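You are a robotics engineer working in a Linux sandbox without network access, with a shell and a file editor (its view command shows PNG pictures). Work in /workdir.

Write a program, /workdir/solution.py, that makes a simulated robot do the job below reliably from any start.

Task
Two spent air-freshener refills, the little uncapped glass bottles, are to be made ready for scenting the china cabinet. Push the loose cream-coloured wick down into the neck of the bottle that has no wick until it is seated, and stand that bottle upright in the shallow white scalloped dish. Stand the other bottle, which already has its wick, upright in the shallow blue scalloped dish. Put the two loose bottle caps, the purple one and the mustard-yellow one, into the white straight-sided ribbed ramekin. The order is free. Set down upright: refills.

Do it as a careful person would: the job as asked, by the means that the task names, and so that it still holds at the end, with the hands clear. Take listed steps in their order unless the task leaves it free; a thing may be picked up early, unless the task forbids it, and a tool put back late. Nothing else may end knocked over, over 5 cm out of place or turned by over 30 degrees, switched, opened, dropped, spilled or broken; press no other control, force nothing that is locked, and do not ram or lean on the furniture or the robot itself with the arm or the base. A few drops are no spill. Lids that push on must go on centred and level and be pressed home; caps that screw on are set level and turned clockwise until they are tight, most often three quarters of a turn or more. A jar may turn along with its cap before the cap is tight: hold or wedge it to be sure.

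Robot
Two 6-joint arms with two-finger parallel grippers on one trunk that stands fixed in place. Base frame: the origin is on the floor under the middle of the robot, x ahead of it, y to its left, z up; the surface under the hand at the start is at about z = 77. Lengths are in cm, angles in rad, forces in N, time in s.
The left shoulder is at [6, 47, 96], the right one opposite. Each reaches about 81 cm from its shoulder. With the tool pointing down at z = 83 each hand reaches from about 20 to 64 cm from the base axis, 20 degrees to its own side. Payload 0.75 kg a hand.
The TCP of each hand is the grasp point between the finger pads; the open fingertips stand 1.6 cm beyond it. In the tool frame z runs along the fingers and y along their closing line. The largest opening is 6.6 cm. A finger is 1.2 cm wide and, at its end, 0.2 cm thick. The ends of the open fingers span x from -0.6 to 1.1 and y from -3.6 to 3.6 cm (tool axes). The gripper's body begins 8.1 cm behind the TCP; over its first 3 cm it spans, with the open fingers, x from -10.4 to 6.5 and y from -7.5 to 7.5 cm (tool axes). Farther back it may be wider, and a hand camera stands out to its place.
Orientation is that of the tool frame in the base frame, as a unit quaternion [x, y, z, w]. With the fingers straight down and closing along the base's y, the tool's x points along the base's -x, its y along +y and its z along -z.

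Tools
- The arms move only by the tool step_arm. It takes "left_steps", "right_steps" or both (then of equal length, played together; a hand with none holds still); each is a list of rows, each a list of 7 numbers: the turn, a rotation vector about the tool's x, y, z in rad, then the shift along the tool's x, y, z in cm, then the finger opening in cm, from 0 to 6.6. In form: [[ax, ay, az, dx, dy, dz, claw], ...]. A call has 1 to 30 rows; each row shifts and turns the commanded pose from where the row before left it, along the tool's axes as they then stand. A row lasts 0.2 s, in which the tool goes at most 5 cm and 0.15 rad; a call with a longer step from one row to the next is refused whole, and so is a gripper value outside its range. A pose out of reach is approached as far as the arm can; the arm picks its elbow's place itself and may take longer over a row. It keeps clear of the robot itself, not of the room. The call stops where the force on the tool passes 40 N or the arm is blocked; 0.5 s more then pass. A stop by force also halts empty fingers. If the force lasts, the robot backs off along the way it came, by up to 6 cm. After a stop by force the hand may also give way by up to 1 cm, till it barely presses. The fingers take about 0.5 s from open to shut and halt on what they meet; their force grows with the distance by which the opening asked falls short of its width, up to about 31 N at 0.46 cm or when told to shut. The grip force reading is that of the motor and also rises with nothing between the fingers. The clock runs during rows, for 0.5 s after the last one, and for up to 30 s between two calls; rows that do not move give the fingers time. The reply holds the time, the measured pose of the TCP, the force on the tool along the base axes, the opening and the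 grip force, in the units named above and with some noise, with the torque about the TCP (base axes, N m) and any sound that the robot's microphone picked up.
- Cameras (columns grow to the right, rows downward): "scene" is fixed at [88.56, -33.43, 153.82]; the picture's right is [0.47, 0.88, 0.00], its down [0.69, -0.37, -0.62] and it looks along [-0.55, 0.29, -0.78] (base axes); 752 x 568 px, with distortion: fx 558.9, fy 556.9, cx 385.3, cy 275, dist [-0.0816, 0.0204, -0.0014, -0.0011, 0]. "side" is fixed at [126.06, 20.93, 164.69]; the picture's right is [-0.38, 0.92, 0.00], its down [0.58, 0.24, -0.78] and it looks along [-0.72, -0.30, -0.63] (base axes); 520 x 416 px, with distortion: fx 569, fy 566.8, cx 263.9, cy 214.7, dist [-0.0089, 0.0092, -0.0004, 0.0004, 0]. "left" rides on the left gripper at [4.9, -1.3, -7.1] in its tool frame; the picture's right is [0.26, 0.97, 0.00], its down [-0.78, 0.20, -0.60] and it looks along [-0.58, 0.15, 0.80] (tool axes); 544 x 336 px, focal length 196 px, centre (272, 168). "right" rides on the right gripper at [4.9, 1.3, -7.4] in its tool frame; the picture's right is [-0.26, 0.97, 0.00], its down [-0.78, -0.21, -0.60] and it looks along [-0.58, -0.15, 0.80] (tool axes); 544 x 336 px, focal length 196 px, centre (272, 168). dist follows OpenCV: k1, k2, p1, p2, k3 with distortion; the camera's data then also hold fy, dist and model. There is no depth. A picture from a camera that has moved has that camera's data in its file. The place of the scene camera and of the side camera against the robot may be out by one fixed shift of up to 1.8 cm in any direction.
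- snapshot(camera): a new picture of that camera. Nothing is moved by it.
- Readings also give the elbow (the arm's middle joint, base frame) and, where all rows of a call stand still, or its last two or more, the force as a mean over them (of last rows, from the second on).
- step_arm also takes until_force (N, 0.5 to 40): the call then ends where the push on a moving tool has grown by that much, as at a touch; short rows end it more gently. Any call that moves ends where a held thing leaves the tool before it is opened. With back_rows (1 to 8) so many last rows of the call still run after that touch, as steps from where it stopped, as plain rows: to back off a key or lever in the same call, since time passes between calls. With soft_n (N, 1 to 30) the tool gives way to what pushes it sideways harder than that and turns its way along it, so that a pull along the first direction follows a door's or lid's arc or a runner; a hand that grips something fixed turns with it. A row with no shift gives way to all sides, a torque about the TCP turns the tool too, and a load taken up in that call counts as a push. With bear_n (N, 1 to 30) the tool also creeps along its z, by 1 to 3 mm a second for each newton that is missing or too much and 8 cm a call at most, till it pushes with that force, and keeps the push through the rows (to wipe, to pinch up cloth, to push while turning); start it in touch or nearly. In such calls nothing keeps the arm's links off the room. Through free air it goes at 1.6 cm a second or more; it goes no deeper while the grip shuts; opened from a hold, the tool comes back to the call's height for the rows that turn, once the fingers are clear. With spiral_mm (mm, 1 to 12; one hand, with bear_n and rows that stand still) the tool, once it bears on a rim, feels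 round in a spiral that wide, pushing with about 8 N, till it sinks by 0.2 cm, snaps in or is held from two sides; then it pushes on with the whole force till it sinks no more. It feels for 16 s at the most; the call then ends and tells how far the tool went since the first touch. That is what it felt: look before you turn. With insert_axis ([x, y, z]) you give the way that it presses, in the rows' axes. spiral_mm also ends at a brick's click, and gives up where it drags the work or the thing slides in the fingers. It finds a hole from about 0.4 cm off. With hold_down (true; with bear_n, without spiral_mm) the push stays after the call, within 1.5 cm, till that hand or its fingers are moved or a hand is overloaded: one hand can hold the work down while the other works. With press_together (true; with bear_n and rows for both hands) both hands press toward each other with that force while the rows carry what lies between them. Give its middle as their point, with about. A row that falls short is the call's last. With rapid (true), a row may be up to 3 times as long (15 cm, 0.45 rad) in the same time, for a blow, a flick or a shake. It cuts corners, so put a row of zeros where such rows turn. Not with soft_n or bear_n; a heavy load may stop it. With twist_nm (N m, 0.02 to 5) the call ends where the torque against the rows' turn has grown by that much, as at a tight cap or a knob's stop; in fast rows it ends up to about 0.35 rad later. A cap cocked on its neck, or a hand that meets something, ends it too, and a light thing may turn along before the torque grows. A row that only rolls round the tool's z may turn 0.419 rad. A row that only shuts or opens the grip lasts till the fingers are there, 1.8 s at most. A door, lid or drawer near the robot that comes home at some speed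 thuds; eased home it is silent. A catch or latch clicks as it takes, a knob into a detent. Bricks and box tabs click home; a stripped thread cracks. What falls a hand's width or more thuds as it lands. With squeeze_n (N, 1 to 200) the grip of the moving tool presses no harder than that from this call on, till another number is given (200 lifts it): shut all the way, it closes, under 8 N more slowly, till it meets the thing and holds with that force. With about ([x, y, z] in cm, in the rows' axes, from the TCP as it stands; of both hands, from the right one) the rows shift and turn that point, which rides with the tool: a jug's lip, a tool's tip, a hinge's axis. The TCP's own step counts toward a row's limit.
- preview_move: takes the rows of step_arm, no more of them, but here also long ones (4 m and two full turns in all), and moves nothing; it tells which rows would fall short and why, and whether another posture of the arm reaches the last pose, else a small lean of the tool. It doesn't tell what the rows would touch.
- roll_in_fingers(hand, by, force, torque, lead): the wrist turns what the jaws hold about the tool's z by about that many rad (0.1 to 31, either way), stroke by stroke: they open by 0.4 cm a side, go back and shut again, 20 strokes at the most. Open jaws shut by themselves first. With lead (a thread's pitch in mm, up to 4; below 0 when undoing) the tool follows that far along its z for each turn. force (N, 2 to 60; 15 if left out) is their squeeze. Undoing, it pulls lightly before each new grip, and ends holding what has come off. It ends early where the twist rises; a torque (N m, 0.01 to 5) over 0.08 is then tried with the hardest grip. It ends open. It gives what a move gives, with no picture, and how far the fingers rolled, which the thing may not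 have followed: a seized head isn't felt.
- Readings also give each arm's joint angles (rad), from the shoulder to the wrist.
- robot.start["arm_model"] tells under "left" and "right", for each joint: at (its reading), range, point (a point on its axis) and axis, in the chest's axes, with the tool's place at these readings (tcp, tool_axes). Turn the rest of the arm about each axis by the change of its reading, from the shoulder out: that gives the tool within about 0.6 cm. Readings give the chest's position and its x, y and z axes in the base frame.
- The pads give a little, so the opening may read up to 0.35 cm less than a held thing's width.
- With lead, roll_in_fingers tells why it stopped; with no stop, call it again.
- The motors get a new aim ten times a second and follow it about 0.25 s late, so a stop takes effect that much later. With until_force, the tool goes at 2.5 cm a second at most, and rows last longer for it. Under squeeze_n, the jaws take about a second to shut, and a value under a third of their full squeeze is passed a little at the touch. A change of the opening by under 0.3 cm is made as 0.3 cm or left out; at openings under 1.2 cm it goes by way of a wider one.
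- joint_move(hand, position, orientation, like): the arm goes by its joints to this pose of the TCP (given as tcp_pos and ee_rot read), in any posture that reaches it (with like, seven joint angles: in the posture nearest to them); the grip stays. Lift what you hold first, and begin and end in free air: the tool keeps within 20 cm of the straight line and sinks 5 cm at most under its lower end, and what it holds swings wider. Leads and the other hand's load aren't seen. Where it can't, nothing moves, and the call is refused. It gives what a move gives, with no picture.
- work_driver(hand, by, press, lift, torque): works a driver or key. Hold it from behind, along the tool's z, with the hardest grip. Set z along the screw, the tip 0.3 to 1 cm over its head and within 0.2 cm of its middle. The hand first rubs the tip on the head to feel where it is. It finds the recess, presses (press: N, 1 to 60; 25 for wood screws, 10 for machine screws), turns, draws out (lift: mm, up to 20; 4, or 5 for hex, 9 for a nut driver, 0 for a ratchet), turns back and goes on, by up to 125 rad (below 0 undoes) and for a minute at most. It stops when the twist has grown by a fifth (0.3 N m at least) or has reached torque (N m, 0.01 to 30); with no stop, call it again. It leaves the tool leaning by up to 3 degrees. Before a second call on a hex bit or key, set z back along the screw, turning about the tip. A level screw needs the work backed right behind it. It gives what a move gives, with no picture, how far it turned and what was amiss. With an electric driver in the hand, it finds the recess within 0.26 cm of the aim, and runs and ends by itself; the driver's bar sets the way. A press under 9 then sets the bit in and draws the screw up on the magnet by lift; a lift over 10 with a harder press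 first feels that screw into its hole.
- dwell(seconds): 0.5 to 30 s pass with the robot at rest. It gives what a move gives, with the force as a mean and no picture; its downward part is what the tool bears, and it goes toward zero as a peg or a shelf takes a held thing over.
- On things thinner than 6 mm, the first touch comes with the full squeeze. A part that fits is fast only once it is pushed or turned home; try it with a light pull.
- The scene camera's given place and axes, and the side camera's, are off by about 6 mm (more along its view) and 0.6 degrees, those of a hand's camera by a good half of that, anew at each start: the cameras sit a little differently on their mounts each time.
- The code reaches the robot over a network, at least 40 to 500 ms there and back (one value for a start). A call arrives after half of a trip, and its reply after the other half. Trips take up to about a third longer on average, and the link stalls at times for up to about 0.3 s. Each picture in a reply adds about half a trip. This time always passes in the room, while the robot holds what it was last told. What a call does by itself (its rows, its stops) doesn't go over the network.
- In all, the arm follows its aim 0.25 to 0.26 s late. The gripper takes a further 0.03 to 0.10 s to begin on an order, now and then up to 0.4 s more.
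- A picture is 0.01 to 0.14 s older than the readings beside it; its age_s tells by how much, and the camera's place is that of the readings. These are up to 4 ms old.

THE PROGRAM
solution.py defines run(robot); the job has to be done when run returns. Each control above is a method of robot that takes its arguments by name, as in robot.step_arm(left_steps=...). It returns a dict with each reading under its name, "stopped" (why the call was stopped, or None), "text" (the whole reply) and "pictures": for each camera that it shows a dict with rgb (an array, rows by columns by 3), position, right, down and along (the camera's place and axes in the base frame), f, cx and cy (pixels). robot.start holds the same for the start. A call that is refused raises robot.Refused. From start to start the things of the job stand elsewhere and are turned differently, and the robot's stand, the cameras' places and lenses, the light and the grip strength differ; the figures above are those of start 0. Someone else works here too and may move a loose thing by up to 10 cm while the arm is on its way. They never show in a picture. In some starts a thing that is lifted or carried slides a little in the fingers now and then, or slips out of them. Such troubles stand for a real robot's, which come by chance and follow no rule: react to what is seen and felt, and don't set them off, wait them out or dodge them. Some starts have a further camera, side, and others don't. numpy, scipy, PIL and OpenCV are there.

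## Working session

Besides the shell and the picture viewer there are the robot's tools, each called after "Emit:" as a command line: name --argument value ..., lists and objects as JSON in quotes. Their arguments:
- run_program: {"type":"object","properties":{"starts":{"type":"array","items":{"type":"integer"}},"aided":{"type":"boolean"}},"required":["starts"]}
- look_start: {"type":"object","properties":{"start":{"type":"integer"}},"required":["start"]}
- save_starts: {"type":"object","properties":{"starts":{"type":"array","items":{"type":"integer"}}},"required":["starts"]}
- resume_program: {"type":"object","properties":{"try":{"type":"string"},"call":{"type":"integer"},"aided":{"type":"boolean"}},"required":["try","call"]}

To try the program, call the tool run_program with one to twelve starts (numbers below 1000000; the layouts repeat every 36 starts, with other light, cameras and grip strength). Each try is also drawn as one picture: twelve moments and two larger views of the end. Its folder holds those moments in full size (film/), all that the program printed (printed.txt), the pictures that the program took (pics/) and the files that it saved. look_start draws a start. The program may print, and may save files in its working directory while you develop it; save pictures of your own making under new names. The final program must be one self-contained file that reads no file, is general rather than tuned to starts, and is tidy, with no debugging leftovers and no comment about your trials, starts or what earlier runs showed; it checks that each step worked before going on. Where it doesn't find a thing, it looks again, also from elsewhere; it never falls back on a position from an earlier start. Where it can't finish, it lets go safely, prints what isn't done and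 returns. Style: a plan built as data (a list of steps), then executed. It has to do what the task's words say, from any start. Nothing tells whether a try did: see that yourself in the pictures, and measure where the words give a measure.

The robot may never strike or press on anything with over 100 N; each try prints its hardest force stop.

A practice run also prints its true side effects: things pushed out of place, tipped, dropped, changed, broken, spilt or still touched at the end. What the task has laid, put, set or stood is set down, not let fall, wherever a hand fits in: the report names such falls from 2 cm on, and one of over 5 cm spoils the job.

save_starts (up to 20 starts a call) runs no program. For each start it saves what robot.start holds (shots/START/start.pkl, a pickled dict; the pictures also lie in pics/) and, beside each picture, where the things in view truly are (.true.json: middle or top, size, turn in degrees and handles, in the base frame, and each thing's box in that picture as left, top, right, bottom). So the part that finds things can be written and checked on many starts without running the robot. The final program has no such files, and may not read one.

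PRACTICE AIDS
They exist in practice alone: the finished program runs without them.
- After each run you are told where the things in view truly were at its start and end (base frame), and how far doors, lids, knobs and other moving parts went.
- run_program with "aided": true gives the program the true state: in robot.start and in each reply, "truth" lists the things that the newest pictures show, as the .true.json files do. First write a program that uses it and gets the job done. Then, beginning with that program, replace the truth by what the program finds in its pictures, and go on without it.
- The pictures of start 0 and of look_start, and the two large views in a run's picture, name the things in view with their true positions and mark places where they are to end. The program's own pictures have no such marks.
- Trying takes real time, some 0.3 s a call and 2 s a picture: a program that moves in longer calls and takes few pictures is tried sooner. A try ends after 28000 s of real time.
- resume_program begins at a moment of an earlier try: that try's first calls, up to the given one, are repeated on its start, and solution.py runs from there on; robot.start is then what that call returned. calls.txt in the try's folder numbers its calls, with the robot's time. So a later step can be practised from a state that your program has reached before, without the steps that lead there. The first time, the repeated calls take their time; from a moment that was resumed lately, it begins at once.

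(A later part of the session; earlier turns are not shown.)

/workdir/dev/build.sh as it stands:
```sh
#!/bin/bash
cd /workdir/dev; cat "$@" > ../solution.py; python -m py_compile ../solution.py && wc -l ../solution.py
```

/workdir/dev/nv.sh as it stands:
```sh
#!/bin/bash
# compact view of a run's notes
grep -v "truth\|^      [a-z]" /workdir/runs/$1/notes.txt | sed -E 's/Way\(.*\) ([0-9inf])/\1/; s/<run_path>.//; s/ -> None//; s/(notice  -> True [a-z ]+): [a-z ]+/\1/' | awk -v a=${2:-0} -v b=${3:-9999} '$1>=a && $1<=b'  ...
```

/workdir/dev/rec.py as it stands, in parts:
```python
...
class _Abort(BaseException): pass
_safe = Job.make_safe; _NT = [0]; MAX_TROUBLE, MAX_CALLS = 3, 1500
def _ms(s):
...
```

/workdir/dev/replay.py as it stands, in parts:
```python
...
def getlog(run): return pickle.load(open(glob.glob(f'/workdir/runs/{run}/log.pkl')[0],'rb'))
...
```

Emit:
resume_program --try "013_start33" --call 402 --aided true

```text
start 33: the program ran to its end; ended at 1075 s after 226 calls; force stops 0; side effects: none; picture: runs/017_start33/film.png
truly, at the start (base frame, cm): vanilla refill bottle middle [60.4, -37.6, 80.0], turned 139.0 degrees; white scent dish middle [60.5, -18.8, 78.0], turned -153.0 degrees; lavender refill bottle middle [46.0, -14.0, 80.0], turned 180.0 degrees; blue scent dish middle [38.0, 3.0, 78.0], turned 161.0 degrees; lavender refill cap middle [31.4, -8.1, 79.0], turned 74.0 degrees; ramekin middle [53.2, 12.1, 79.3], turned 88.0 degrees; vanilla refill cap middle [67.2, -33.0, 79.0], turned -84.0 degrees; lavender wick middle [46.0, -14.0, 81.5], turned 180.0 degrees; vanilla wick middle [39.0, -20.0, 77.3], turned 180.0 degrees; warmer switch middle [56.5, -58.1, 79.3], turned to -12.0 degrees (shut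 -12.0, open 12.0); polish lid middle [70.0, -4.0, 80.3], turned -90.0 degrees; polishing sponge middle [68.5, 10.0, 78.6]; candle warmer middle [63.2, -58.0, 78.7], turned 180.0 degrees; silver polish tub middle [70.0, -4.0, 78.8], turned -90.0 degrees; serving spoon middle [56.0, 37.0, 78.1], turned -92.0 degrees
truly, at the end (base frame, cm): vanilla refill bottle middle [61.1, -18.8, 80.4], turned 50.0 degrees; white scent dish middle [60.5, -18.8, 78.0], turned -153.0 degrees; lavender refill bottle middle [38.5, 3.1, 80.4], turned 117.0 degrees; blue scent dish middle [38.0, 3.0, 78.0], turned 161.0 degrees; lavender refill cap middle [31.4, -8.1, 79.0], turned 74.0 degrees; ramekin middle [53.2, 12.1, 79.3], turned 88.0 degrees; vanilla refill cap middle [67.2, -33.0, 79.0], turned -84.0 degrees; vanilla wick middle [61.0, -18.7, 81.8], turned 32.0 degrees; polish lid middle [70.0, -4.0, 80.3], turned -90.0 degrees; silver polish tub middle [70.0, -4.0, 78.8], turned -90.0 degrees; cedar candle lid middle [84.0, -31.0, 84.7], turned -95.0 degrees; silver goblet middle [86.0, -12.0, 84.5], turned 180.0 degrees; cedar jar candle middle [84.0, -31.0, 81.0], turned -95.0 degrees; lavender wick middle [38.5, 3.1, 81.9], turned 117.0 degrees; polishing sponge middle [68.5, 10.0, 78.6]; fig candle lid middle [83.0, -42.0, 84.7], turned -95.0 degrees
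truly, parts that move: warmer switch turns from -12 (shut) to 12 (open) degrees: -12 at the start, -12 to -12 on the way, -12 at the end; lamp button slides from 0 (shut) to 4 (open) mm: -0 at the start, -0 to -0 on the way, -0 at the end
```

```bash
cd /workdir/dev; ls ../runs | tail -4; cat ../runs/017_start33/printed.txt; ./nv.sh 017_start33 0 999 220 | grep -v " grip "; grep "truth.*bottle" ../runs/017_start33/notes.txt | cut -c1-100
```

```text
014_start8
015_start18
016_start18
017_start33
48 calibrate  [-0.   -0.32 -0.26 -0.48 -0.19 -1.73] [-0.07  0.14 -0.32]
48 displace [ 0.    0.   -0.31]  
48 survey right unseen set()
48 best_way wicked bottle bottle[ 40.01 -14.56  77.  ] sc 0.61 proud -> 3.09 right -0.95
48 best_way wicked bottle bottle[27.29  6.62 77.  ] sc 0.61 proud -> 3.82 right 1.2
52 notice  -> True wicked bottle[ 39.66 -12.21  79.83][-0.04 -0.96 -0.28] sc 0.73 proud
61 lower False r 46 left 0.04 xy [ 0.2  -0.12] Fz 7.1 short -3 -2 5 -2 2 4
64 take  wicked bottle op 4.10 foot [-2.23  0.    2.17] tilt -0.95 q [ 0.46  0.52  2.04  1.52  0.76 -2.36]
68 slid_bottle  
79 lower True r 47 left 1.99 xy [ 0.12 -0.26] Fz 11.3 short -11 -11 -21 -21 -17 -4 -11 -13 -14 7 41
81 slid_bottle  
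85 let_go  
89 notice  -> True wicked bottle[ 40.07 -14.94  77.  ] sc 1.08 proud
89 carry  wicked bottle right -0.95 bottle[ 40.01 -14.56  77.  ] sc 0.61 proud
89 best_way wicked bottle blue dish -> 1.38 right 0.35
93 notice  -> True wicked bottle[ 40.13 -14.87  77.  ] sc 1.01 proud
107 lower False r 47 left 0.11 xy [-0.04  0.02] Fz 6.3 short -3 8 1 8 7 -8 -5 6 -6 11
110 take  wicked bottle op 4.01 foot [0.91 0.   2.37] tilt 0.35 q [ 0.65  0.48  1.79  0.42  0.69 -1.16]
113 slid_bottle  
113 notice  -> True blue dish[38.7   2.89 77.01] sc 0.97
126 lower True r 60 left 1.53 xy [ 0.15 -0.02] Fz 9.6 short -15 -2 -6 -21 -6 -4 -10 -15 -11 -16 -2 35
128 slid_bottle  
132 let_go  
136 notice  -> True wicked bottle[38.98  2.93 77.41] sc 0.93 proud
136 carry  wicked bottle right 0.35 blue dish
136 best_way bare bottle bottle[ 50.31 -31.32  77.  ] sc 0.64 proud -> 3.07 right -0.95
136 best_way bare bottle bottle[26.67  5.3  77.  ] sc 0.64 proud -> 3.81 right 1.2
140 notice  -> True bare bottle[ 48.38 -29.71  79.86][-0.38 -0.88 -0.29] sc 0.82 proud
150 lower False r 44 left -0.05 xy [ 0.04 -0.16] Fz 6.1 short 4 4 2 -3 -7 -5
153 take  bare bottle op 4.06 foot [-2.32  0.    2.09] tilt -0.96 q [-0.    0.5   2.12  1.54  0.81 -2.46]
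157 slid_bottle  
168 lower True r 47 left 1.98 xy [ 0.03 -0.31] Fz 10.6 short -7 1 -17 -21 -19 -16 -15 -9 -9 6 40
170 slid_bottle  
174 let_go  
178 notice  -> True bare bottle[ 50.26 -31.69  77.  ] sc 1.11 proud
178 carry  bare bottle right -0.95 bottle[ 50.31 -31.32  77.  ] sc 0.64 proud
178 best_way bare bottle white dish -> 1.33 right 0.35
182 notice  -> True bare bottle[ 50.32 -31.58  77.  ] sc 1.12 proud
196 lower False r 47 left 0.08 xy [ 0.07 -0.06] Fz 5.6 short 16 12 10 10 9 13 15 6 3 8
199 take  bare bottle op 4.02 foot [0.82 0.   2.49] tilt 0.35 q [ 0.22  0.48  1.79  0.42  0.69 -1.16]
202 slid_bottle  
202 notice  -> True white dish[ 61.19 -19.01  77.11] sc 1.00
216 lower True r 62 left 1.47 xy [ 0.11 -0.06] Fz 10.1 short -14 -5 5 -3 -0 1 1 -17 -17 -9 -3 29 68
218 slid_bottle  
222 let_go  
226 notice  -> True bare bottle[ 61.56 -19.13  77.51] sc 0.75 proud
226 carry  bare bottle right 0.35 white dish
226 wall 883 from 7633
62       truth lavender refill bottle [39.4, -14.9, 78.9] 107
64       truth lavender refill bottle [39.1, -14.9, 80.6] 107
65       truth lavender refill bottle [39.0, -14.5, 84.0] 34
66       truth lavender refill bottle [39.1, -14.3, 84.1] 13
69       truth lavender refill bottle [39.2, -14.3, 83.7] 13
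70       truth lavender refill bottle [39.1, -14.3, 83.3] 13
71       truth lavender refill bottle [39.1, -14.3, 82.8] 13
72       truth lavender refill bottle [39.1, -14.4, 82.4] 13
73       truth lavender refill bottle [39.1, -14.4, 82.1] 13
74       truth lavender refill bottle [39.1, -14.3, 81.8] 13
75       truth lavender refill bottle [39.1, -14.3, 81.3] 13
76       truth lavender refill bottle [39.1, -14.4, 80.9] 13
77       truth lavender refill bottle [39.1, -14.4, 80.5] 13
82       truth lavender refill bottle [39.7, -14.6, 80.0] 0
110       truth lavender refill bottle [39.7, -14.7, 81.9] 0
111       truth lavender refill bottle [38.3, 3.0, 84.9] 0
115       truth lavender refill bottle [38.4, 3.1, 84.3] 0
116       truth lavender refill bottle [38.4, 3.0, 84.0] 0
117       truth lavender refill bottle [38.4, 3.1, 83.6] 0
118       truth lavender refill bottle [38.4, 3.0, 83.1] 1
119       truth lavender refill bottle [38.4, 3.1, 82.8] 0
120       truth lavender refill bottle [38.5, 3.1, 82.4] 0
121       truth lavender refill bottle [38.5, 3.1, 82.0] 0
122       truth lavender refill bottle [38.4, 3.0, 81.5] 1
123       truth lavender refill bottle [38.4, 3.0, 81.2] 1
124       truth lavender refill bottle [38.4, 3.0, 80.7] 1
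153       truth vanilla refill bottle [46.9, -32.2, 80.7] 109
154       truth vanilla refill bottle [48.8, -31.2, 84.1] 37
155       truth vanilla refill bottle [49.4, -30.9, 84.2] 13
158       truth vanilla refill bottle [49.5, -30.8, 83.8] 13
159       truth vanilla refill bottle [49.5, -30.9, 83.4] 13
160       truth vanilla refill bottle [49.4, -30.9, 82.9] 13
161       truth vanilla refill bottle [49.4, -30.9, 82.4] 13
162       truth vanilla refill bottle [49.4, -30.9, 82.0] 13
163       truth vanilla refill bottle [49.4, -30.9, 81.7] 13
164       truth vanilla refill bottle [49.5, -30.9, 81.3] 13
165       truth vanilla refill bottle [49.4, -30.9, 81.0] 13
166       truth vanilla refill bottle [49.4, -30.9, 80.6] 13
171       truth vanilla refill bottle [49.9, -31.4, 80.0] 0
199       truth vanilla refill bottle [49.9, -31.4, 81.9] 0
200       truth vanilla refill bottle [60.5, -18.9, 85.0] 0
203       truth vanilla refill bottle [60.8, -18.8, 85.0] 0
204       truth vanilla refill bottle [60.8, -18.8, 84.3] 1
205       truth vanilla refill bottle [60.9, -18.8, 84.0] 0
206       truth vanilla refill bottle [60.9, -18.8, 83.7] 0
207       truth vanilla refill bottle [60.9, -18.8, 83.3] 0
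208       truth vanilla refill bottle [60.9, -18.8, 82.9] 0
209       truth vanilla refill bottle [60.9, -18.9, 82.5] 0
210       truth vanilla refill bottle [60.9, -18.9, 82.1] 0
211       truth vanilla refill bottle [60.8, -18.9, 81.5] 1
212       truth vanilla refill bottle [60.9, -18.9, 81.2] 1
213       truth vanilla refill bottle [60.9, -18.9, 80.9] 1
214       truth vanilla refill bottle [60.9, -18.9, 80.5] 0
```

View /workdir/runs/017_start33/film.png

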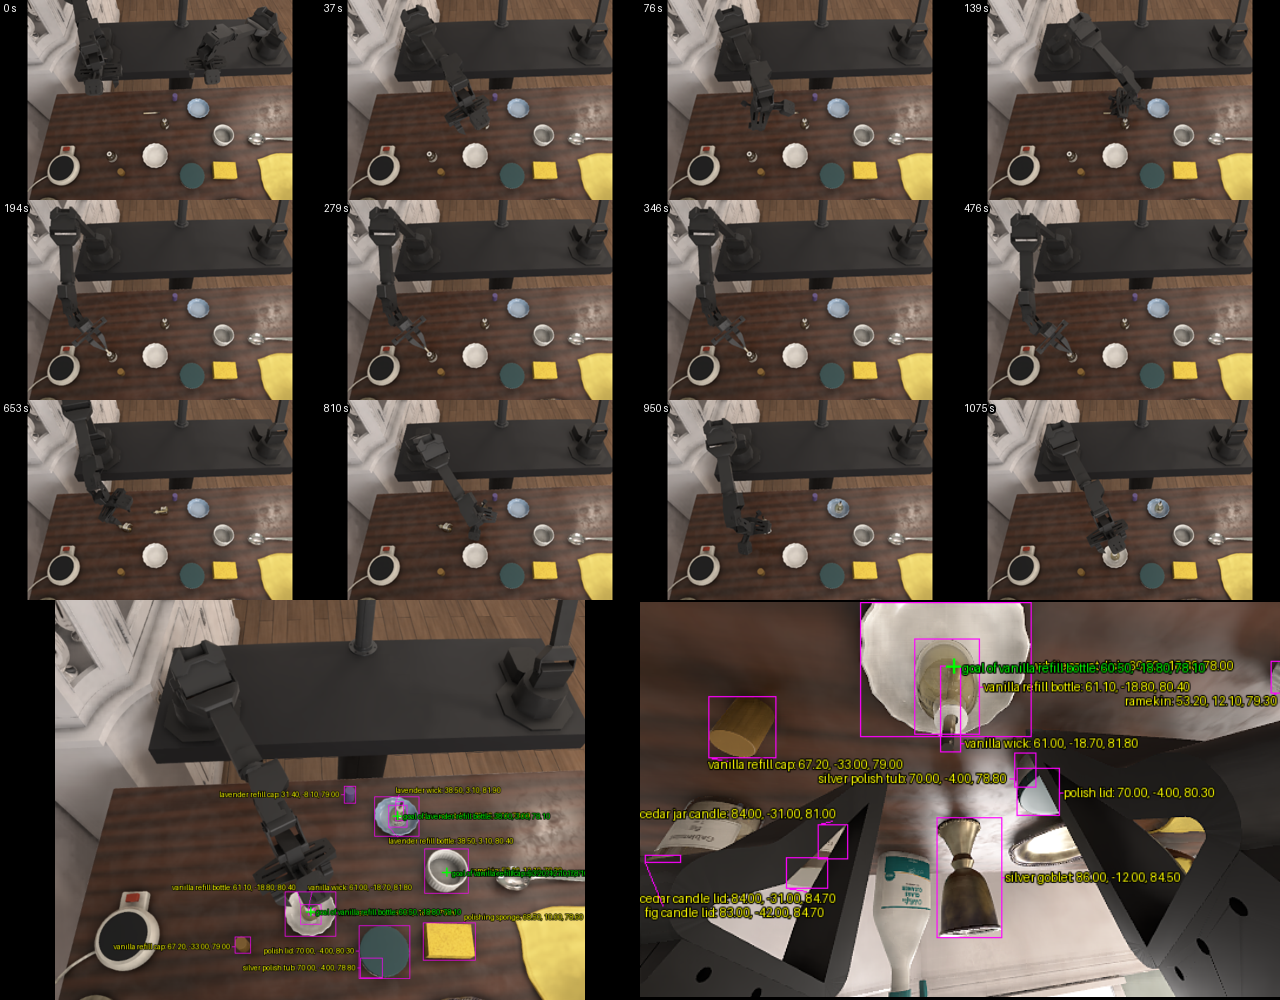

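```bash
cd /workdir/dev; sed -i 's/MAX_TROUBLE, MAX_CALLS = 3, 1500/MAX_TROUBLE, MAX_CALLS = 5, 1800/' rec.py; ./build.sh p1_vision.py p2_arm.py p3_plan.py p4_job.py rec.py
```

```text
1852 ../solution.py
```

Emit:
run_program --starts '[19,21,22,23,24,26,27,28]' --aided true

```text
start 19: the program ran to its end; ended at 748 s after 445 calls; force stops 0; side effects: none; picture: runs/018_start19/film.png
truly, at the start (base frame, cm): vanilla refill bottle middle [33.6, -38.2, 80.0], turned -127.0 degrees; white scent dish middle [65.8, -26.2, 78.0], turned -90.0 degrees; lavender refill bottle middle [41.0, -14.0, 80.0], turned -180.0 degrees; blue scent dish middle [36.6, 10.2, 78.0], turned 25.0 degrees; lavender refill cap middle [30.7, -15.1, 79.0], turned 105.0 degrees; ramekin middle [53.1, -2.8, 79.3], turned -78.0 degrees; vanilla refill cap middle [54.9, -33.4, 79.0], turned -128.0 degrees; lavender wick middle [41.0, -14.0, 81.5], turned -180.0 degrees; vanilla wick middle [34.0, -20.0, 77.3], turned -180.0 degrees; polish lid middle [65.0, -4.0, 80.3], turned -90.0 degrees; silver polish tub middle [65.0, -4.0, 78.8], turned -90.0 degrees; polishing sponge middle [63.5, 10.0, 78.6]; warmer switch middle [51.5, -58.1, 79.3], turned to -12.0 degrees (shut -12.0, open 12.0)
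truly, at the end (base frame, cm): vanilla refill bottle middle [66.0, -26.0, 80.4], turned -168.0 degrees; white scent dish middle [65.8, -26.2, 78.0], turned -90.0 degrees; lavender refill bottle middle [37.0, 10.4, 80.4], turned 172.0 degrees; blue scent dish middle [36.6, 10.2, 78.0], turned 25.0 degrees; lavender refill cap middle [54.5, -1.8, 79.8], turned 40.0 degrees; ramekin middle [52.7, -3.1, 79.3], turned -83.0 degrees; vanilla refill cap middle [51.8, -3.7, 79.8], turned -133.0 degrees; warmer switch middle [51.5, -58.1, 79.3], turned to -12.0 degrees (shut -12.0, open 12.0); serving spoon middle [51.0, 37.0, 78.1], turned -92.0 degrees; candle warmer middle [58.2, -58.0, 78.7], turned 180.0 degrees; lavender wick middle [37.0, 10.4, 81.9], turned 172.0 degrees
truly, parts that move: warmer switch turns from -12 (shut) to 12 (open) degrees: -12 at the start, -12 to -12 on the way, -12 at the end; lamp button slides from 0 (shut) to 4 (open) mm: -0 at the start, -0 to -0 on the way, -0 at the end
Done: the purple cap into the ramekin.
Done: the yellow cap into the ramekin.
Done: the wicked bottle into the blue dish.
Done: the wick into the bare bottle.
Done: the bare bottle into the white dish.

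start 21: the program ran to its end; ended at 1359 s after 654 calls; force stops 0; side effects: refill tipped; pin dish was pushed out of place; pin dish is still touched; picture: runs/018_start21/film.png
truly, at the start (base frame, cm): vanilla refill bottle middle [47.2, -20.3, 80.0], turned -67.0 degrees; white scent dish middle [58.4, -19.4, 78.0], turned -162.0 degrees; lavender refill bottle middle [46.0, -14.0, 80.0], turned -180.0 degrees; blue scent dish middle [33.9, 9.7, 78.0], turned 78.0 degrees; lavender refill cap middle [31.6, -21.0, 79.0], turned 122.0 degrees; ramekin middle [57.1, 2.1, 79.3], turned 82.0 degrees; vanilla refill cap middle [70.1, -26.8, 79.0], turned -8.0 degrees; lavender wick middle [46.0, -14.0, 81.5], turned -180.0 degrees; vanilla wick middle [39.0, -20.0, 77.3], turned -180.0 degrees; polishing sponge middle [68.5, 10.0, 78.6]; polish lid middle [70.0, -4.0, 80.3], turned -90.0 degrees; silver polish tub middle [70.0, -4.0, 78.8], turned -90.0 degrees; serving spoon middle [56.0, 37.0, 78.1], turned -92.0 degrees
truly, at the end (base frame, cm): vanilla refill bottle middle [47.2, -20.3, 80.0], turned -67.0 degrees; white scent dish middle [58.4, -19.4, 78.0], turned -162.0 degrees; lavender refill bottle middle [46.3, -14.3, 78.9], turned 113.0 degrees; blue scent dish middle [31.5, -45.7, 104.6], turned -12.0 degrees; lavender refill cap middle [59.2, 2.8, 79.8], turned 97.0 degrees; ramekin middle [57.3, 1.8, 79.3], turned 80.0 degrees; vanilla refill cap middle [56.8, 1.0, 79.8], turned 44.0 degrees; lavender wick middle [45.0, -14.6, 78.5], turned 113.0 degrees; vanilla wick middle [39.0, -20.0, 77.3], turned -180.0 degrees; warmer switch middle [56.5, -58.1, 79.3], turned to -12.0 degrees (shut -12.0, open 12.0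); serving spoon middle [56.0, 37.0, 78.1], turned -92.0 degrees; polishing sponge middle [68.5, 10.0, 78.6]
truly, parts that move: warmer switch turns from -12 (shut) to 12 (open) degrees: -12 at the start, -12 to -12 on the way, -12 at the end
Trouble: the wicked bottle is no longer where it was.
Trouble: the wicked bottle is no longer where it was.
Trouble: the right hand cannot get at the wick.
Trouble: neither hand can get the wick to its place.
Trouble: the wicked bottle is no longer where it was.
aborted

start 22: the program ran to its end; ended at 768 s after 495 calls; force stops 0; side effects: none; picture: runs/018_start22/film.png
truly, at the start (base frame, cm): vanilla refill bottle middle [37.4, -36.6, 80.0], turned -63.0 degrees; white scent dish middle [56.2, -9.9, 78.0], turned -87.0 degrees; lavender refill bottle middle [46.0, -14.0, 80.0], turned 180.0 degrees; blue scent dish middle [39.2, 12.1, 78.0], turned 58.0 degrees; lavender refill cap middle [27.0, -18.9, 79.0], turned -42.0 degrees; ramekin middle [55.2, 3.0, 79.3], turned 175.0 degrees; vanilla refill cap middle [58.8, -21.9, 79.0], turned 38.0 degrees; lavender wick middle [46.0, -14.0, 81.5], turned 180.0 degrees; vanilla wick middle [39.0, -20.0, 77.3], turned 180.0 degrees; refill drawer middle [42.4, -17.0, 67.6], slid to 0.0 (shut 0.0, open 28.0)
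truly, at the end (base frame, cm): vanilla refill bottle middle [56.5, -9.9, 80.4], turned -79.0 degrees; white scent dish middle [56.2, -9.9, 78.0], turned -87.0 degrees; lavender refill bottle middle [39.5, 12.1, 80.4], turned 149.0 degrees; blue scent dish middle [39.2, 12.1, 78.0], turned 58.0 degrees; lavender refill cap middle [57.1, 4.3, 79.8], turned -94.0 degrees; ramekin middle [55.3, 2.8, 79.3], turned 173.0 degrees; vanilla refill cap middle [54.9, 2.2, 79.8], turned 16.0 degrees; warmer switch middle [56.5, -58.1, 79.3], turned to -12.0 degrees (shut -12.0, open 12.0); serving spoon middle [56.0, 37.0, 78.1], turned -92.0 degrees; cloth drawer middle [42.5, 35.0, 67.6], slid to 0.0 (shut 0.0, open 28.0); lavender wick middle [39.5, 12.1, 81.9], turned 149.0 degrees; candle warmer middle [63.2, -58.0, 78.7], turned 180.0 degrees
truly, parts that move: refill drawer slides from 0 (shut) to 280 (open) mm: 0 at the start, 0 to 0 on the way, 0 at the end; cloth drawer slides from 0 (shut) to 280 (open) mm: 0 at the start, 0 to 0 on the way, 0 at the end; warmer switch turns from -12 (shut) to 12 (open) degrees: -12 at the start, -12 to -12 on the way, -12 at the end
Trouble: the bare bottle is no longer where it was.
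Done: the purple cap into the ramekin.
Done: the yellow cap into the ramekin.
Done: the wicked bottle into the blue dish.
Done: the wick into the bare bottle.
Done: the bare bottle into the white dish.

start 23: the program ran to its end; ended at 1340 s after 760 calls; force stops 0; side effects: none; picture: runs/018_start23/film.png
truly, at the start (base frame, cm): vanilla refill bottle middle [57.1, -28.4, 80.0], turned 154.0 degrees; white scent dish middle [56.9, -14.5, 78.0], turned 72.0 degrees; lavender refill bottle middle [46.0, -14.0, 80.0], turned -180.0 degrees; blue scent dish middle [36.3, -3.6, 78.0], turned -70.0 degrees; lavender refill cap middle [30.9, -20.5, 79.0], turned 110.0 degrees; ramekin middle [56.7, 8.3, 79.3], turned -17.0 degrees; vanilla refill cap middle [54.9, -38.8, 79.0], turned 31.0 degrees; lavender wick middle [46.0, -14.0, 81.5], turned -180.0 degrees; vanilla wick middle [39.0, -20.0, 77.3], turned -180.0 degrees
truly, at the end (base frame, cm): vanilla refill bottle middle [57.3, -14.3, 80.4], turned 149.0 degrees; white scent dish middle [56.9, -14.5, 78.0], turned 72.0 degrees; lavender refill bottle middle [36.7, -3.5, 80.4], turned -164.0 degrees; blue scent dish middle [36.3, -3.6, 78.0], turned -70.0 degrees; lavender refill cap middle [56.7, 10.4, 79.8], turned 116.0 degrees; ramekin middle [56.9, 8.9, 79.3], turned -21.0 degrees; vanilla refill cap middle [58.4, 7.7, 79.8], turned 167.0 degrees; warmer switch middle [56.5, -58.1, 79.3], turned to -12.0 degrees (shut -12.0, open 12.0); serving spoon middle [56.0, 37.0, 78.1], turned -92.0 degrees
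truly, parts that move: warmer switch turns from -12 (shut) to 12 (open) degrees: -12 at the start, -12 to -12 on the way, -12 at the end; lamp button slides from 0 (shut) to 4 (open) mm: -0 at the start, -0 to -0 on the way, -0 at the end
Trouble: the purple cap did not come to rest where it should.
Trouble: the hand met something above the purple cap.
Done: the purple cap into the ramekin.
Done: the yellow cap into the ramekin.
Done: the wicked bottle into the blue dish.
Done: the wick into the bare bottle.
Done: the bare bottle into the white dish.

start 24: the program ran to its end; ended at 1485 s after 922 calls; force stops 0; side effects: none; picture: runs/018_start24/film.png
truly, at the start (base frame, cm): vanilla refill bottle middle [60.2, -35.1, 80.0], turned -126.0 degrees; white scent dish middle [65.4, -16.5, 78.0], turned 176.0 degrees; lavender refill bottle middle [51.0, -14.0, 80.0], turned 180.0 degrees; blue scent dish middle [39.6, 6.8, 78.0], turned 66.0 degrees; lavender refill cap middle [43.2, -11.3, 79.0], turned 72.0 degrees; ramekin middle [63.2, 12.0, 79.3], turned 83.0 degrees; vanilla refill cap middle [50.5, -25.1, 79.0], turned -47.0 degrees; lavender wick middle [51.0, -14.0, 81.5], turned 180.0 degrees; vanilla wick middle [44.0, -20.0, 77.3], turned 180.0 degrees; serving spoon middle [61.0, 37.0, 78.1], turned -92.0 degrees
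truly, at the end (base frame, cm): vanilla refill bottle middle [65.7, -16.3, 80.4], turned -153.0 degrees; white scent dish middle [65.4, -16.5, 78.0], turned 176.0 degrees; lavender refill bottle middle [40.0, 7.1, 80.4], turned -176.0 degrees; blue scent dish middle [39.6, 6.8, 78.0], turned 66.0 degrees; lavender refill cap middle [64.9, 10.6, 79.8], turned 87.0 degrees; ramekin middle [62.8, 12.1, 79.3], turned 83.0 degrees; vanilla refill cap middle [61.8, 12.7, 79.8], turned -30.0 degrees; warmer switch middle [61.5, -58.1, 79.3], turned to -12.0 degrees (shut -12.0, open 12.0)
truly, parts that move: warmer switch turns from -12 (shut) to 12 (open) degrees: -12 at the start, -12 to -12 on the way, -12 at the end; refill drawer slides from 0 (shut) to 280 (open) mm: 0 at the start, 0 to 0 on the way, 0 at the end; cloth drawer slides from 0 (shut) to 280 (open) mm: 0 at the start, 0 to 0 on the way, 0 at the end
Trouble: neither hand can get the purple cap to its place.
Trouble: neither hand can get the yellow cap to its place.
Trouble: neither hand can get the purple cap to its place.
Trouble: neither hand can get the purple cap to its place.
Done: the purple cap into the ramekin.
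Done: the yellow cap into the ramekin.
Done: the wicked bottle into the blue dish.
Done: the wick into the bare bottle.
Done: the bare bottle into the white dish.

start 26: the program ran to its end; ended at 555 s after 368 calls; force stops 0; side effects: none; picture: runs/018_start26/film.png
truly, at the start (base frame, cm): vanilla refill bottle middle [40.9, -31.1, 80.0], turned 92.0 degrees; white scent dish middle [63.4, -23.7, 78.0], turned 125.0 degrees; lavender refill bottle middle [41.0, -14.0, 80.0], turned 180.0 degrees; blue scent dish middle [32.8, 1.7, 78.0], turned 105.0 degrees; lavender refill cap middle [41.5, -18.9, 79.0], turned -108.0 degrees; ramekin middle [50.8, -0.7, 79.3], turned -16.0 degrees; vanilla refill cap middle [57.6, -37.0, 79.0], turned -105.0 degrees; lavender wick middle [41.0, -14.0, 81.5], turned 180.0 degrees; vanilla wick middle [34.0, -20.0, 77.3], turned 180.0 degrees; polish lid middle [65.0, -4.0, 80.3], turned -90.0 degrees; polishing sponge middle [63.5, 10.0, 78.6]; silver polish tub middle [65.0, -4.0, 78.8], turned -90.0 degrees; serving spoon middle [51.0, 37.0, 78.1], turned -92.0 degrees
truly, at the end (base frame, cm): vanilla refill bottle middle [63.8, -23.6, 80.4], turned 141.0 degrees; white scent dish middle [63.4, -23.7, 78.0], turned 125.0 degrees; lavender refill bottle middle [32.9, 2.0, 80.4], turned -161.0 degrees; blue scent dish middle [32.8, 1.7, 78.0], turned 105.0 degrees; lavender refill cap middle [51.9, 0.3, 79.8], turned -159.0 degrees; ramekin middle [50.2, -0.9, 79.3], turned -22.0 degrees; vanilla refill cap middle [49.3, -1.0, 79.8], turned -51.0 degrees; warmer switch middle [51.5, -58.1, 79.3], turned to -12.0 degrees (shut -12.0, open 12.0); serving spoon middle [51.0, 37.0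, 78.1], turned -92.0 degrees; candle warmer middle [58.2, -58.0, 78.7], turned 180.0 degrees
truly, parts that move: warmer switch turns from -12 (shut) to 12 (open) degrees: -12 at the start, -12 to -12 on the way, -12 at the end; lamp button slides from 0 (shut) to 4 (open) mm: -0 at the start, -0 to -0 on the way, -0 at the end
Done: the purple cap into the ramekin.
Done: the yellow cap into the ramekin.
Done: the wicked bottle into the blue dish.
Done: the wick into the bare bottle.
Done: the bare bottle into the white dish.

start 27: the program ran to its end; ended at 830 s after 530 calls; force stops 0; side effects: none; picture: runs/018_start27/film.png
truly, at the start (base frame, cm): vanilla refill bottle middle [62.9, -39.4, 80.0], turned 130.0 degrees; white scent dish middle [61.9, -10.5, 78.0], turned -92.0 degrees; lavender refill bottle middle [51.0, -14.0, 80.0], turned 180.0 degrees; blue scent dish middle [35.6, 8.2, 78.0], turned -108.0 degrees; lavender refill cap middle [37.8, -22.5, 79.0], turned -70.0 degrees; ramekin middle [60.4, 14.8, 79.3], turned 85.0 degrees; vanilla refill cap middle [67.2, -22.7, 79.0], turned -158.0 degrees; lavender wick middle [51.0, -14.0, 81.5], turned 180.0 degrees; vanilla wick middle [44.0, -20.0, 77.3], turned 180.0 degrees
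truly, at the end (base frame, cm): vanilla refill bottle middle [61.8, -10.3, 80.4], turned -170.0 degrees; white scent dish middle [61.9, -10.5, 78.0], turned -92.0 degrees; lavender refill bottle middle [35.6, 8.4, 80.4], turned 178.0 degrees; blue scent dish middle [35.6, 8.2, 78.0], turned -108.0 degrees; lavender refill cap middle [59.1, 15.9, 79.8], turned -31.0 degrees; ramekin middle [60.1, 15.1, 79.3], turned 83.0 degrees; vanilla refill cap middle [61.8, 14.6, 79.8], turned -124.0 degrees; warmer switch middle [61.5, -58.1, 79.3], turned to -12.0 degrees (shut -12.0, open 12.0); serving spoon middle [61.0, 37.0, 78.1], turned -92.0 degrees
truly, parts that move: refill drawer slides from 0 (shut) to 280 (open) mm: 0 at the start, 0 to 0 on the way, 0 at the end; warmer switch turns from -12 (shut) to 12 (open) degrees: -12 at the start, -12 to -12 on the way, -12 at the end; lamp button slides from 0 (shut) to 4 (open) mm: -0 at the start, -0 to -0 on the way, -0 at the end
Done: the purple cap into the ramekin.
Done: the yellow cap into the ramekin.
Done: the wicked bottle into the blue dish.
Done: the wick into the bare bottle.
Done: the bare bottle into the white dish.

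start 28: the program ran to its end; ended at 737 s after 389 calls; force stops 0; side effects: none; picture: runs/018_start28/film.png
truly, at the start (base frame, cm): vanilla refill bottle middle [44.4, -25.4, 80.0], turned 30.0 degrees; white scent dish middle [57.1, -14.0, 78.0], turned -160.0 degrees; lavender refill bottle middle [46.0, -14.0, 80.0], turned 180.0 degrees; blue scent dish middle [29.8, -0.3, 78.0], turned -170.0 degrees; lavender refill cap middle [39.2, -9.6, 79.0], turned 70.0 degrees; ramekin middle [55.3, -0.8, 79.3], turned 5.0 degrees; vanilla refill cap middle [68.2, -32.8, 79.0], turned -10.0 degrees; lavender wick middle [46.0, -14.0, 81.5], turned 180.0 degrees; vanilla wick middle [39.0, -20.0, 77.3], turned 180.0 degrees; polishing sponge middle [68.5, 10.0, 78.6]; polish lid middle [70.0, -4.0, 80.3], turned -90.0 degrees; serving spoon middle [56.0, 37.0, 78.1], turned -92.0 degrees; silver polish tub middle [70.0, -4.0, 78.8], turned -90.0 degrees; warmer switch middle [56.5, -58.1, 79.3], turned to -12.0 degrees (shut -12.0, open 12.0)
truly, at the end (base frame, cm): vanilla refill bottle middle [57.5, -14.1, 80.4], turned 75.0 degrees; white scent dish middle [57.1, -14.0, 78.0], turned -160.0 degrees; lavender refill bottle middle [30.2, -0.1, 80.4], turned -156.0 degrees; blue scent dish middle [29.8, -0.3, 78.0], turned -170.0 degrees; lavender refill cap middle [56.5, 0.4, 79.8], turned 118.0 degrees; ramekin middle [55.0, -1.0, 79.3], turned 6.0 degrees; vanilla refill cap middle [54.2, -1.6, 79.8], turned 47.0 degrees; warmer switch middle [56.5, -58.1, 79.3], turned to -12.0 degrees (shut -12.0, open 12.0); serving spoon middle [56.0, 37.0, 78.1], turned -92.0 degrees; candle warmer middle [63.2, -58.0, 78.7], turned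 180.0 degrees
truly, parts that move: warmer switch turns from -12 (shut) to 12 (open) degrees: -12 at the start, -12 to -12 on the way, -12 at the end; lamp button slides from 0 (shut) to 4 (open) mm: -0 at the start, -0 to -0 on the way, -0 at the end
Done: the purple cap into the ramekin.
Done: the yellow cap into the ramekin.
Done: the wicked bottle into the blue dish.
Done: the wick into the bare bottle.
Done: the bare bottle into the white dish.
```

```bash
cd /workdir/dev; ./nv.sh 018_start21 0 999 170 | grep -v " grip \|best_way" | head -70; grep "truth" ../runs/018_start21/notes.txt | grep -v cap | cut -c1-100 | head -30
```

```text
49 calibrate  [-0.   -0.02 -0.13 -4.81  0.93 -0.59] [-0.2   0.19  0.06]
49 displace [ 0.    0.   -0.27]  
49 survey right unseen set()
53 notice  -> True purple cap[ 32.01 -22.07  77.05] sc 0.91
59 notice  -> False purple cap: purple cap[ 32.01 -22.07  77.05] sc 0.45
62 notice  -> True purple cap[ 29.26 -28.79  77.05] sc 0.87
65 notice  -> True purple cap[ 29.26 -28.76  77.05] sc 0.92
74 lower False r 29 left -0.01 xy [-0.19 -0.12] Fz 7.8 short 6 11 7 -4 -1
77 take  purple cap op 2.42 foot [2.52 0.   2.3 ] tilt 0.85 q [ 0.16  0.19  2.62  1.57  0.78 -2.69]
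81 notice  -> True ramekin[58.48  0.64 77.08] sc 0.74
97 lower True r 72 left 1.64 xy [ 0.1  -0.08] Fz 9.3 short -61 -32 -42 -39 -48 -49 -36 -35 -30 -39 -46 -54 -26 12 49
101 let_go  
105 notice  -> True purple cap[60.41  1.65 77.88] sc 0.65
105 carry  purple cap right 0.85 ramekin
109 notice  -> True yellow cap[ 70.26 -28.78  77.1 ] sc 0.95
118 lower False r 67 left -0.25 xy [-0.2   0.08] Fz 4.3 short -25 -22 -23 -29 -25
121 take  yellow cap op 2.41 foot [ 1.91 -0.    2.43] tilt 0.70 q [ 0.38  0.94  1.   -0.58  0.67  0.92]
124 notice  -> True ramekin[58.48  0.37 77.08] sc 0.81
138 lower True r 69 left 2.40 xy [ 0.06 -0.02] Fz 7.2 short -22 -42 -55 -10 -24 -36 -34 -25 -26 -12 -19 14 49
142 let_go  
146 notice  -> True yellow cap[57.93 -0.51 77.88] sc 0.58
146 carry  yellow cap right 0.7 ramekin
150 notice  -> True wicked bottle[ 46.56 -15.38  77.08] sc 1.05 proud
164 lower False r 51 left -0.10 xy [-0.12  0.11] Fz 6.1 short -4 -12 0 0 -9 -3 1 -5 -3 -10
167 take  wicked bottle op 4.00 foot [ 0.86 -0.    2.28] tilt 0.35 q [ 0.56  0.6   1.57  0.37  0.77 -1.09]
170 slid_bottle  
170 notice  -> True blue dish[35.15  8.77 77.46] sc 0.91
184 lower True r 63 left 1.25 xy [-0.02  0.17] Fz 7.0 short -17 -15 -23 -27 -23 -39 -27 -26 -20 -26 -27 8 47
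186 slid_bottle  
190 let_go  
194 notice  -> False wicked bottle: bottle[35.17  8.99 77.86] sc 0.83 proud
197 notice  -> False wicked bottle: bottle[35.17  8.99 77.86] sc 0.83 proud
200 notice  -> False wicked bottle: bottle[35.17  8.99 77.86] sc 0.83 proud
200 carry TROUBLE the wicked bottle is no longer where it was
200 MAKE SAFE Trouble: the wicked bottle is no longer where it was
208   !! step_arm ['heard: thud']
254 survey right unseen {'blue dish', 'wicked bottle', 'wick'}
303 calibrate  [ 0.    0.17  0.05 -0.89 -2.89 -2.01] [ 0.3  -0.16  0.02]
303 displace [-0.27 -1.36  0.28]  
303 survey left unseen {'blue dish', 'wicked bottle'}
307 notice  -> False wicked bottle: bottle[35.17  8.99 77.86] sc 0.83 proud
310 notice  -> False wicked bottle: bottle[35.17  8.99 77.86] sc 0.83 proud
313 notice  -> False wicked bottle: bottle[35.17  8.99 77.86] sc 0.83 proud
313 carry TROUBLE the wicked bottle is no longer where it was
313 MAKE SAFE Trouble: the wicked bottle is no longer where it was
368 survey right unseen {'white dish', 'blue dish', 'wicked bottle', 'wick'}
416 survey left unseen {'blue dish', 'wicked bottle'}
416 turning_way  -> 14.08 right 1.6 wick[ 50.47 -13.35  77.35][-0.87  0.5   0.  ] sc 0.80
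421 notice  -> False wick: wick[ 42.98 -17.    78.05][ 1.   -0.05  0.  ] sc 0.80
424 notice  -> True wick[ 39.27 -25.13  78.05][0.01 1.   0.  ] sc 1.00
427 notice  -> True wick[ 39.19 -25.28  78.05][0.03 1.   0.  ] sc 0.77
433 notice  -> True wick[ 46.04 -15.22  78.05][-0.66 -0.75  0.  ] sc 0.80
433 carry TROUBLE the right hand cannot get at the wick
433 MAKE SAFE Trouble: the right hand cannot get at the wick
487 survey right unseen {'white dish', 'blue dish', 'wicked bottle', 'wick'}
535 survey left unseen {'blue dish', 'wicked bottle'}
535 turning_way  -> inf None None None
535 carry TROUBLE neither hand can get the wick to its place
535 MAKE SAFE Trouble: neither hand can get the wick to its place
590 survey right unseen {'white dish', 'blue dish', 'wicked bottle', 'wick'}
638 survey left unseen {'blue dish', 'wicked bottle', 'wick'}
642 notice  -> False wicked bottle: bottle[35.17  8.99 77.86] sc 0.83 proud
645 notice  -> False wicked bottle: bottle[35.17  8.99 77.86] sc 0.83 proud
648 notice  -> False wicked bottle: bottle[35.17  8.99 77.86] sc 0.83 proud
648 carry TROUBLE the wicked bottle is no longer where it was
648 MAKE SAFE Trouble: the wicked bottle is no longer where it was
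654 wall 2937 from 8896
167       truth lavender refill bottle [45.9, -14.0, 82.0] 0
168       truth lavender refill bottle [34.0, 9.4, 84.9] 0
171       truth lavender refill bottle [34.1, 9.8, 84.9] 0
172       truth lavender refill bottle [34.1, 9.9, 84.5] 0
173       truth lavender refill bottle [34.0, 9.8, 84.1] 0
174       truth lavender refill bottle [34.0, 9.8, 83.7] 0
175       truth lavender refill bottle [34.0, 9.8, 83.2] 0
176       truth lavender refill bottle [34.1, 9.9, 82.9] 0
177       truth lavender refill bottle [34.0, 9.8, 82.3] 0
178       truth lavender refill bottle [34.0, 9.9, 82.0] 0
179       truth lavender refill bottle [34.0, 9.9, 81.6] 0
180       truth lavender refill bottle [34.0, 9.9, 81.3] 0
181       truth lavender refill bottle [34.0, 9.9, 80.9] 0
182       truth lavender refill bottle [34.0, 9.9, 80.5] 0
188       truth lavender refill bottle [33.8, 10.3, 80.4] 0
188       truth blue scent dish [33.5, 10.0, 78.0] 0
189       truth lavender refill bottle [34.0, 10.7, 83.0] 3
189       truth blue scent dish [33.7, 10.3, 80.6] 3
190       truth lavender refill bottle [34.0, 10.8, 89.9] 3
190       truth blue scent dish [33.7, 10.3, 87.5] 3
192       truth lavender refill bottle [33.6, 10.0, 89.8] 3
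192       truth blue scent dish [33.2, 9.5, 87.4] 3
195       truth lavender refill bottle [25.8, 10.4, 98.8] 3
195       truth blue scent dish [25.5, 10.0, 96.5] 3
196       truth lavender refill bottle [25.8, 10.4, 99.2] 3
196       truth blue scent dish [25.5, 10.0, 96.8] 3
198       truth lavender refill bottle [38.4, 4.1, 99.3] 3
198       truth blue scent dish [38.0, 3.6, 96.9] 3
202       truth lavender refill bottle [38.4, 4.0, 98.8] 3
202       truth blue scent dish [38.0, 3.6, 96.4] 3
```

View /workdir/runs/018_start21/film.png

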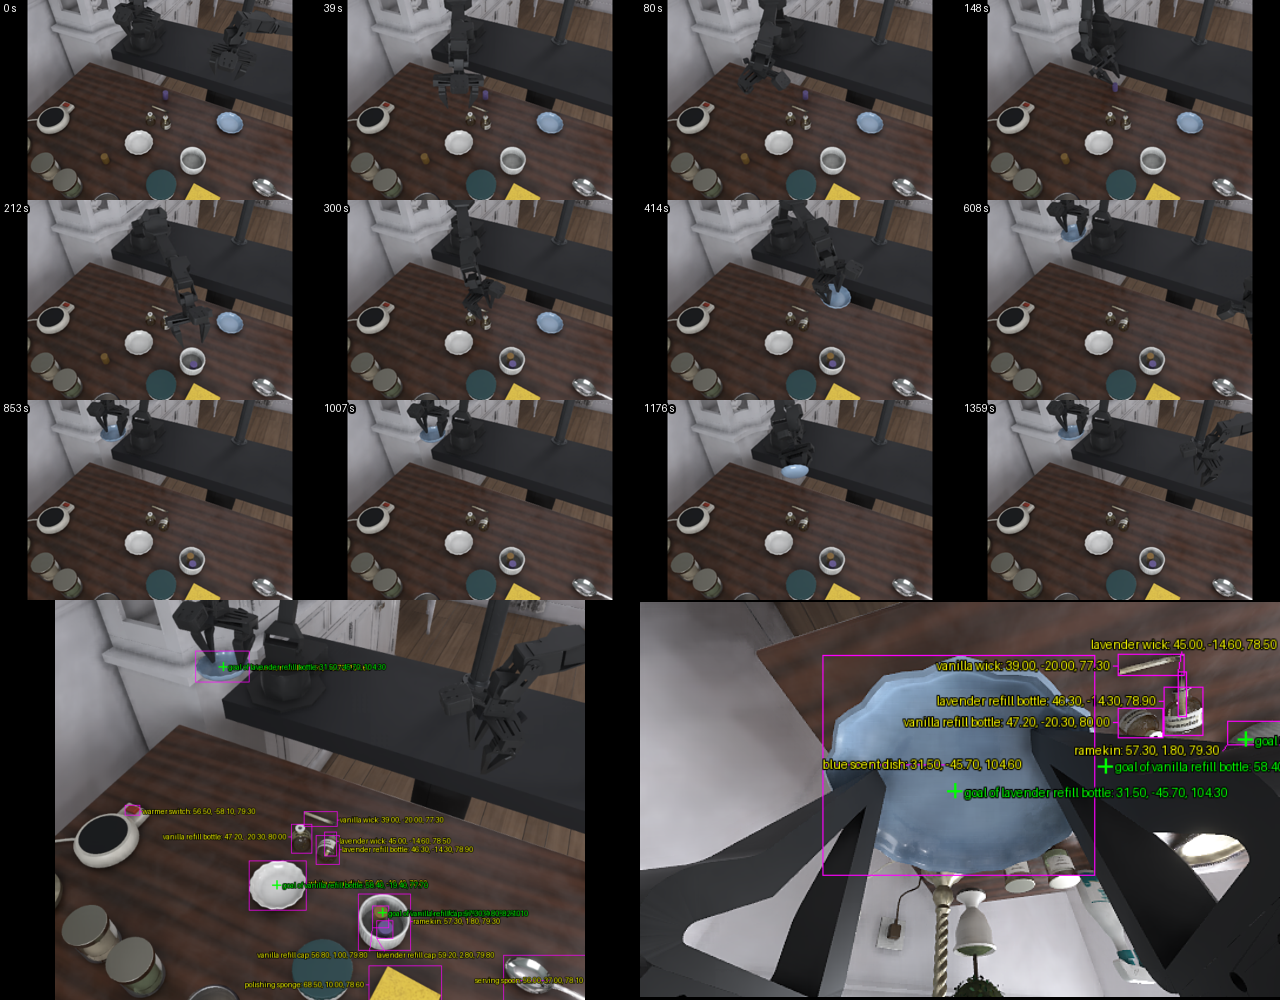

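```bash
cd /workdir/dev; ./nv.sh 018_start21 184 192 120; python - <<'E'
from replay import *
import re
st,log=getlog('018_start21')
for i in range(183,194):
    r=log[i][2]
    if 'right_opening' in r: print(i+1,log[i][0],r['right_opening'],r['right_grip_force'],r['right_tcp_pos'],r['right_ft_force'])
E
echo; for s in 19 22 23 24 26 27 28; do grep -B2 "let_go" ../runs/018_start$s/notes.txt | grep " grip " | awk '{printf "%s/%s ", $3,$4}'; echo; done; echo; ./nv.sh 018_start22 0 999 150 | grep -v " grip \|best_way" | grep -B14 -A12 "MAKE SAFE"
```

```text
184 lower True r 63 left 1.25 xy [-0.02  0.17] Fz 7.0 short -17 -15 -23 -27 -23 -39 -27 -26 -20 -26 -27 8 47
186 slid_bottle  
187 grip 4.59 4.59 [35.15  8.87 79.55] true wick [39.0, -20.0, 77.3] t90 bottle [47.2, -20.3, 80.0] t0
188 grip 6.6 6.60 [35.19  8.87 79.44] true wick [39.0, -20.0, 77.3] t90 bottle [47.2, -20.3, 80.0] t0
190 let_go  
191 grip 6.6 6.60 [35.23  8.83 89.12] true wick [39.0, -20.0, 77.3] t90 bottle [47.2, -20.3, 80.0] t0
184 step_arm 3.99 22.8 [34.13, 9.81, 80.37] [-10.1, -18.1, 7.0]
185 dwell 3.99 22.6 [34.14, 9.82, 80.37] [-7.9, -15.5, 7.9]
187 step_arm 4.59 0.1 [34.13, 9.67, 79.86] [1.7, 3.0, 5.3]
188 step_arm 6.6 0.2 [34.17, 9.67, 79.75] [-4.1, -6.2, 5.1]
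189 step_arm 6.6 0.3 [34.11, 9.64, 82.37] [1.3, 2.1, -10.2]
190 step_arm 6.6 0.3 [33.99, 9.71, 89.32] [0.6, 1.6, -8.5]
191 step_arm 6.6 0.1 [34.01, 9.75, 89.43] [1.4, 1.3, -8.4]
192 step_arm 6.6 0.6 [33.55, 8.91, 89.24] [14.6, 27.5, -2.3]
193 dwell 6.6 0.5 [33.53, 8.9, 89.28] [13.8, 25.9, -2.4]

2.99/2.99 3.79/3.78 3.82/3.76 4.619999999999999/4.62 6.6/6.59 4.4399999999999995/4.44 6.6/6.60 4.56/4.56 6.6/6.56 
3.02/3.00 3.82/3.82 2.98/3.00 3.78/3.78 4.619999999999999/4.64 6.6/6.59 4.46/4.45 6.6/6.55 4.58/4.56 6.6/6.55 
2.97/2.97 5.0/4.96 2.98/2.98 5.0/4.98 2.98/2.98 3.78/3.52 4.45/4.46 6.6/6.55 1.0899999999999999/1.15 3.0/2.88 4.59/4.59 6.6/6.58 
3.84/3.48 3.0100000000000002/3.00 5.0/5.00 3.0100000000000002/3.00 3.81/3.55 4.63/4.62 6.6/6.59 4.45/4.44 6.6/6.59 
3.0100000000000002/3.02 3.81/3.80 3.0100000000000002/2.99 3.81/3.48 4.49/4.49 6.6/6.61 4.6/4.58 6.6/6.58 
3.0/2.99 5.0/4.99 3.0/2.99 3.8/3.76 3.0/2.99 5.0/4.99 3.0/2.99 3.8/3.78 4.56/4.58 6.6/6.58 4.63/4.62 6.6/6.60 
3.0100000000000002/3.00 3.81/3.81 3.0100000000000002/3.03 3.81/3.81 4.49/4.48 6.6/6.59 4.56/4.55 6.6/6.59 

137 notice  -> True wicked bottle[ 46.06 -14.03  77.06] sc 1.05 proud
151 lower False r 52 left -0.01 xy [0.15 0.04] Fz 5.7 short 6 -3 4 5 2 2 10 6 10 -1
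154 take  wicked bottle op 4.02 foot [1.36 0.   2.16] tilt 0.56 q [ 0.51  0.62  1.6   0.71  0.78 -1.56]
157 slid_bottle  
157 notice  -> True blue dish[39.38 11.99 76.92] sc 0.79
170 lower True r 68 left 1.58 xy [ 0.18 -0.01] Fz 6.0 short -3 -4 -9 7 -17 5 -10 -12 -1 -22 2 40
172 slid_bottle  
176 let_go  
180 notice  -> True wicked bottle[39.6  12.1  77.32] sc 1.06 proud
180 carry  wicked bottle right 0.55 blue dish
184 notice  -> False bare bottle: bottle[ 37.4  -36.61  77.04] sc 1.27
187 notice  -> False bare bottle: bottle[ 37.4  -36.61  77.04] sc 1.27
190 notice  -> False bare bottle: bottle[ 37.4  -36.61  77.04] sc 1.27
190 carry TROUBLE the bare bottle is no longer where it was
190 MAKE SAFE Trouble: the bare bottle is no longer where it was
244 survey right unseen set()
248 notice  -> True bare bottle[ 30.11 -36.2   77.02] sc 1.31
259 lower False r 27 left 0.09 xy [0.11 0.04] Fz 8.9 short 8 8 14 7 14 14 9
262 take  bare bottle op 3.86 foot [0.46 0.   2.58] tilt 0.15 q [ 0.42  0.01  2.52 -0.    0.48  0.01]
265 slid_bottle  
277 lower True r 47 left 1.61 xy [ 0.1  -0.07] Fz 15.4 short -2 -8 7 6 4 -14 -16 -4 -3 -5 7 44
279 slid_bottle  
283 let_go  
287 notice  -> True bare bottle[ 49.15 -27.7   77.  ] sc 1.32
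287 carry  bare bottle right 0.15 bottle[ 48.86 -27.71  77.  ] sc 1.22
291 notice  -> True wick[ 38.98 -24.09  77.57][0. 1. 0.] sc 1.00
309 lower True r 43 left 1.09 xy [-0.01  0.1 ] Fz 14.1 short -13 -0 -1 -0 -3 -13 -7 -6 7 4 -2 -5 23 52
```

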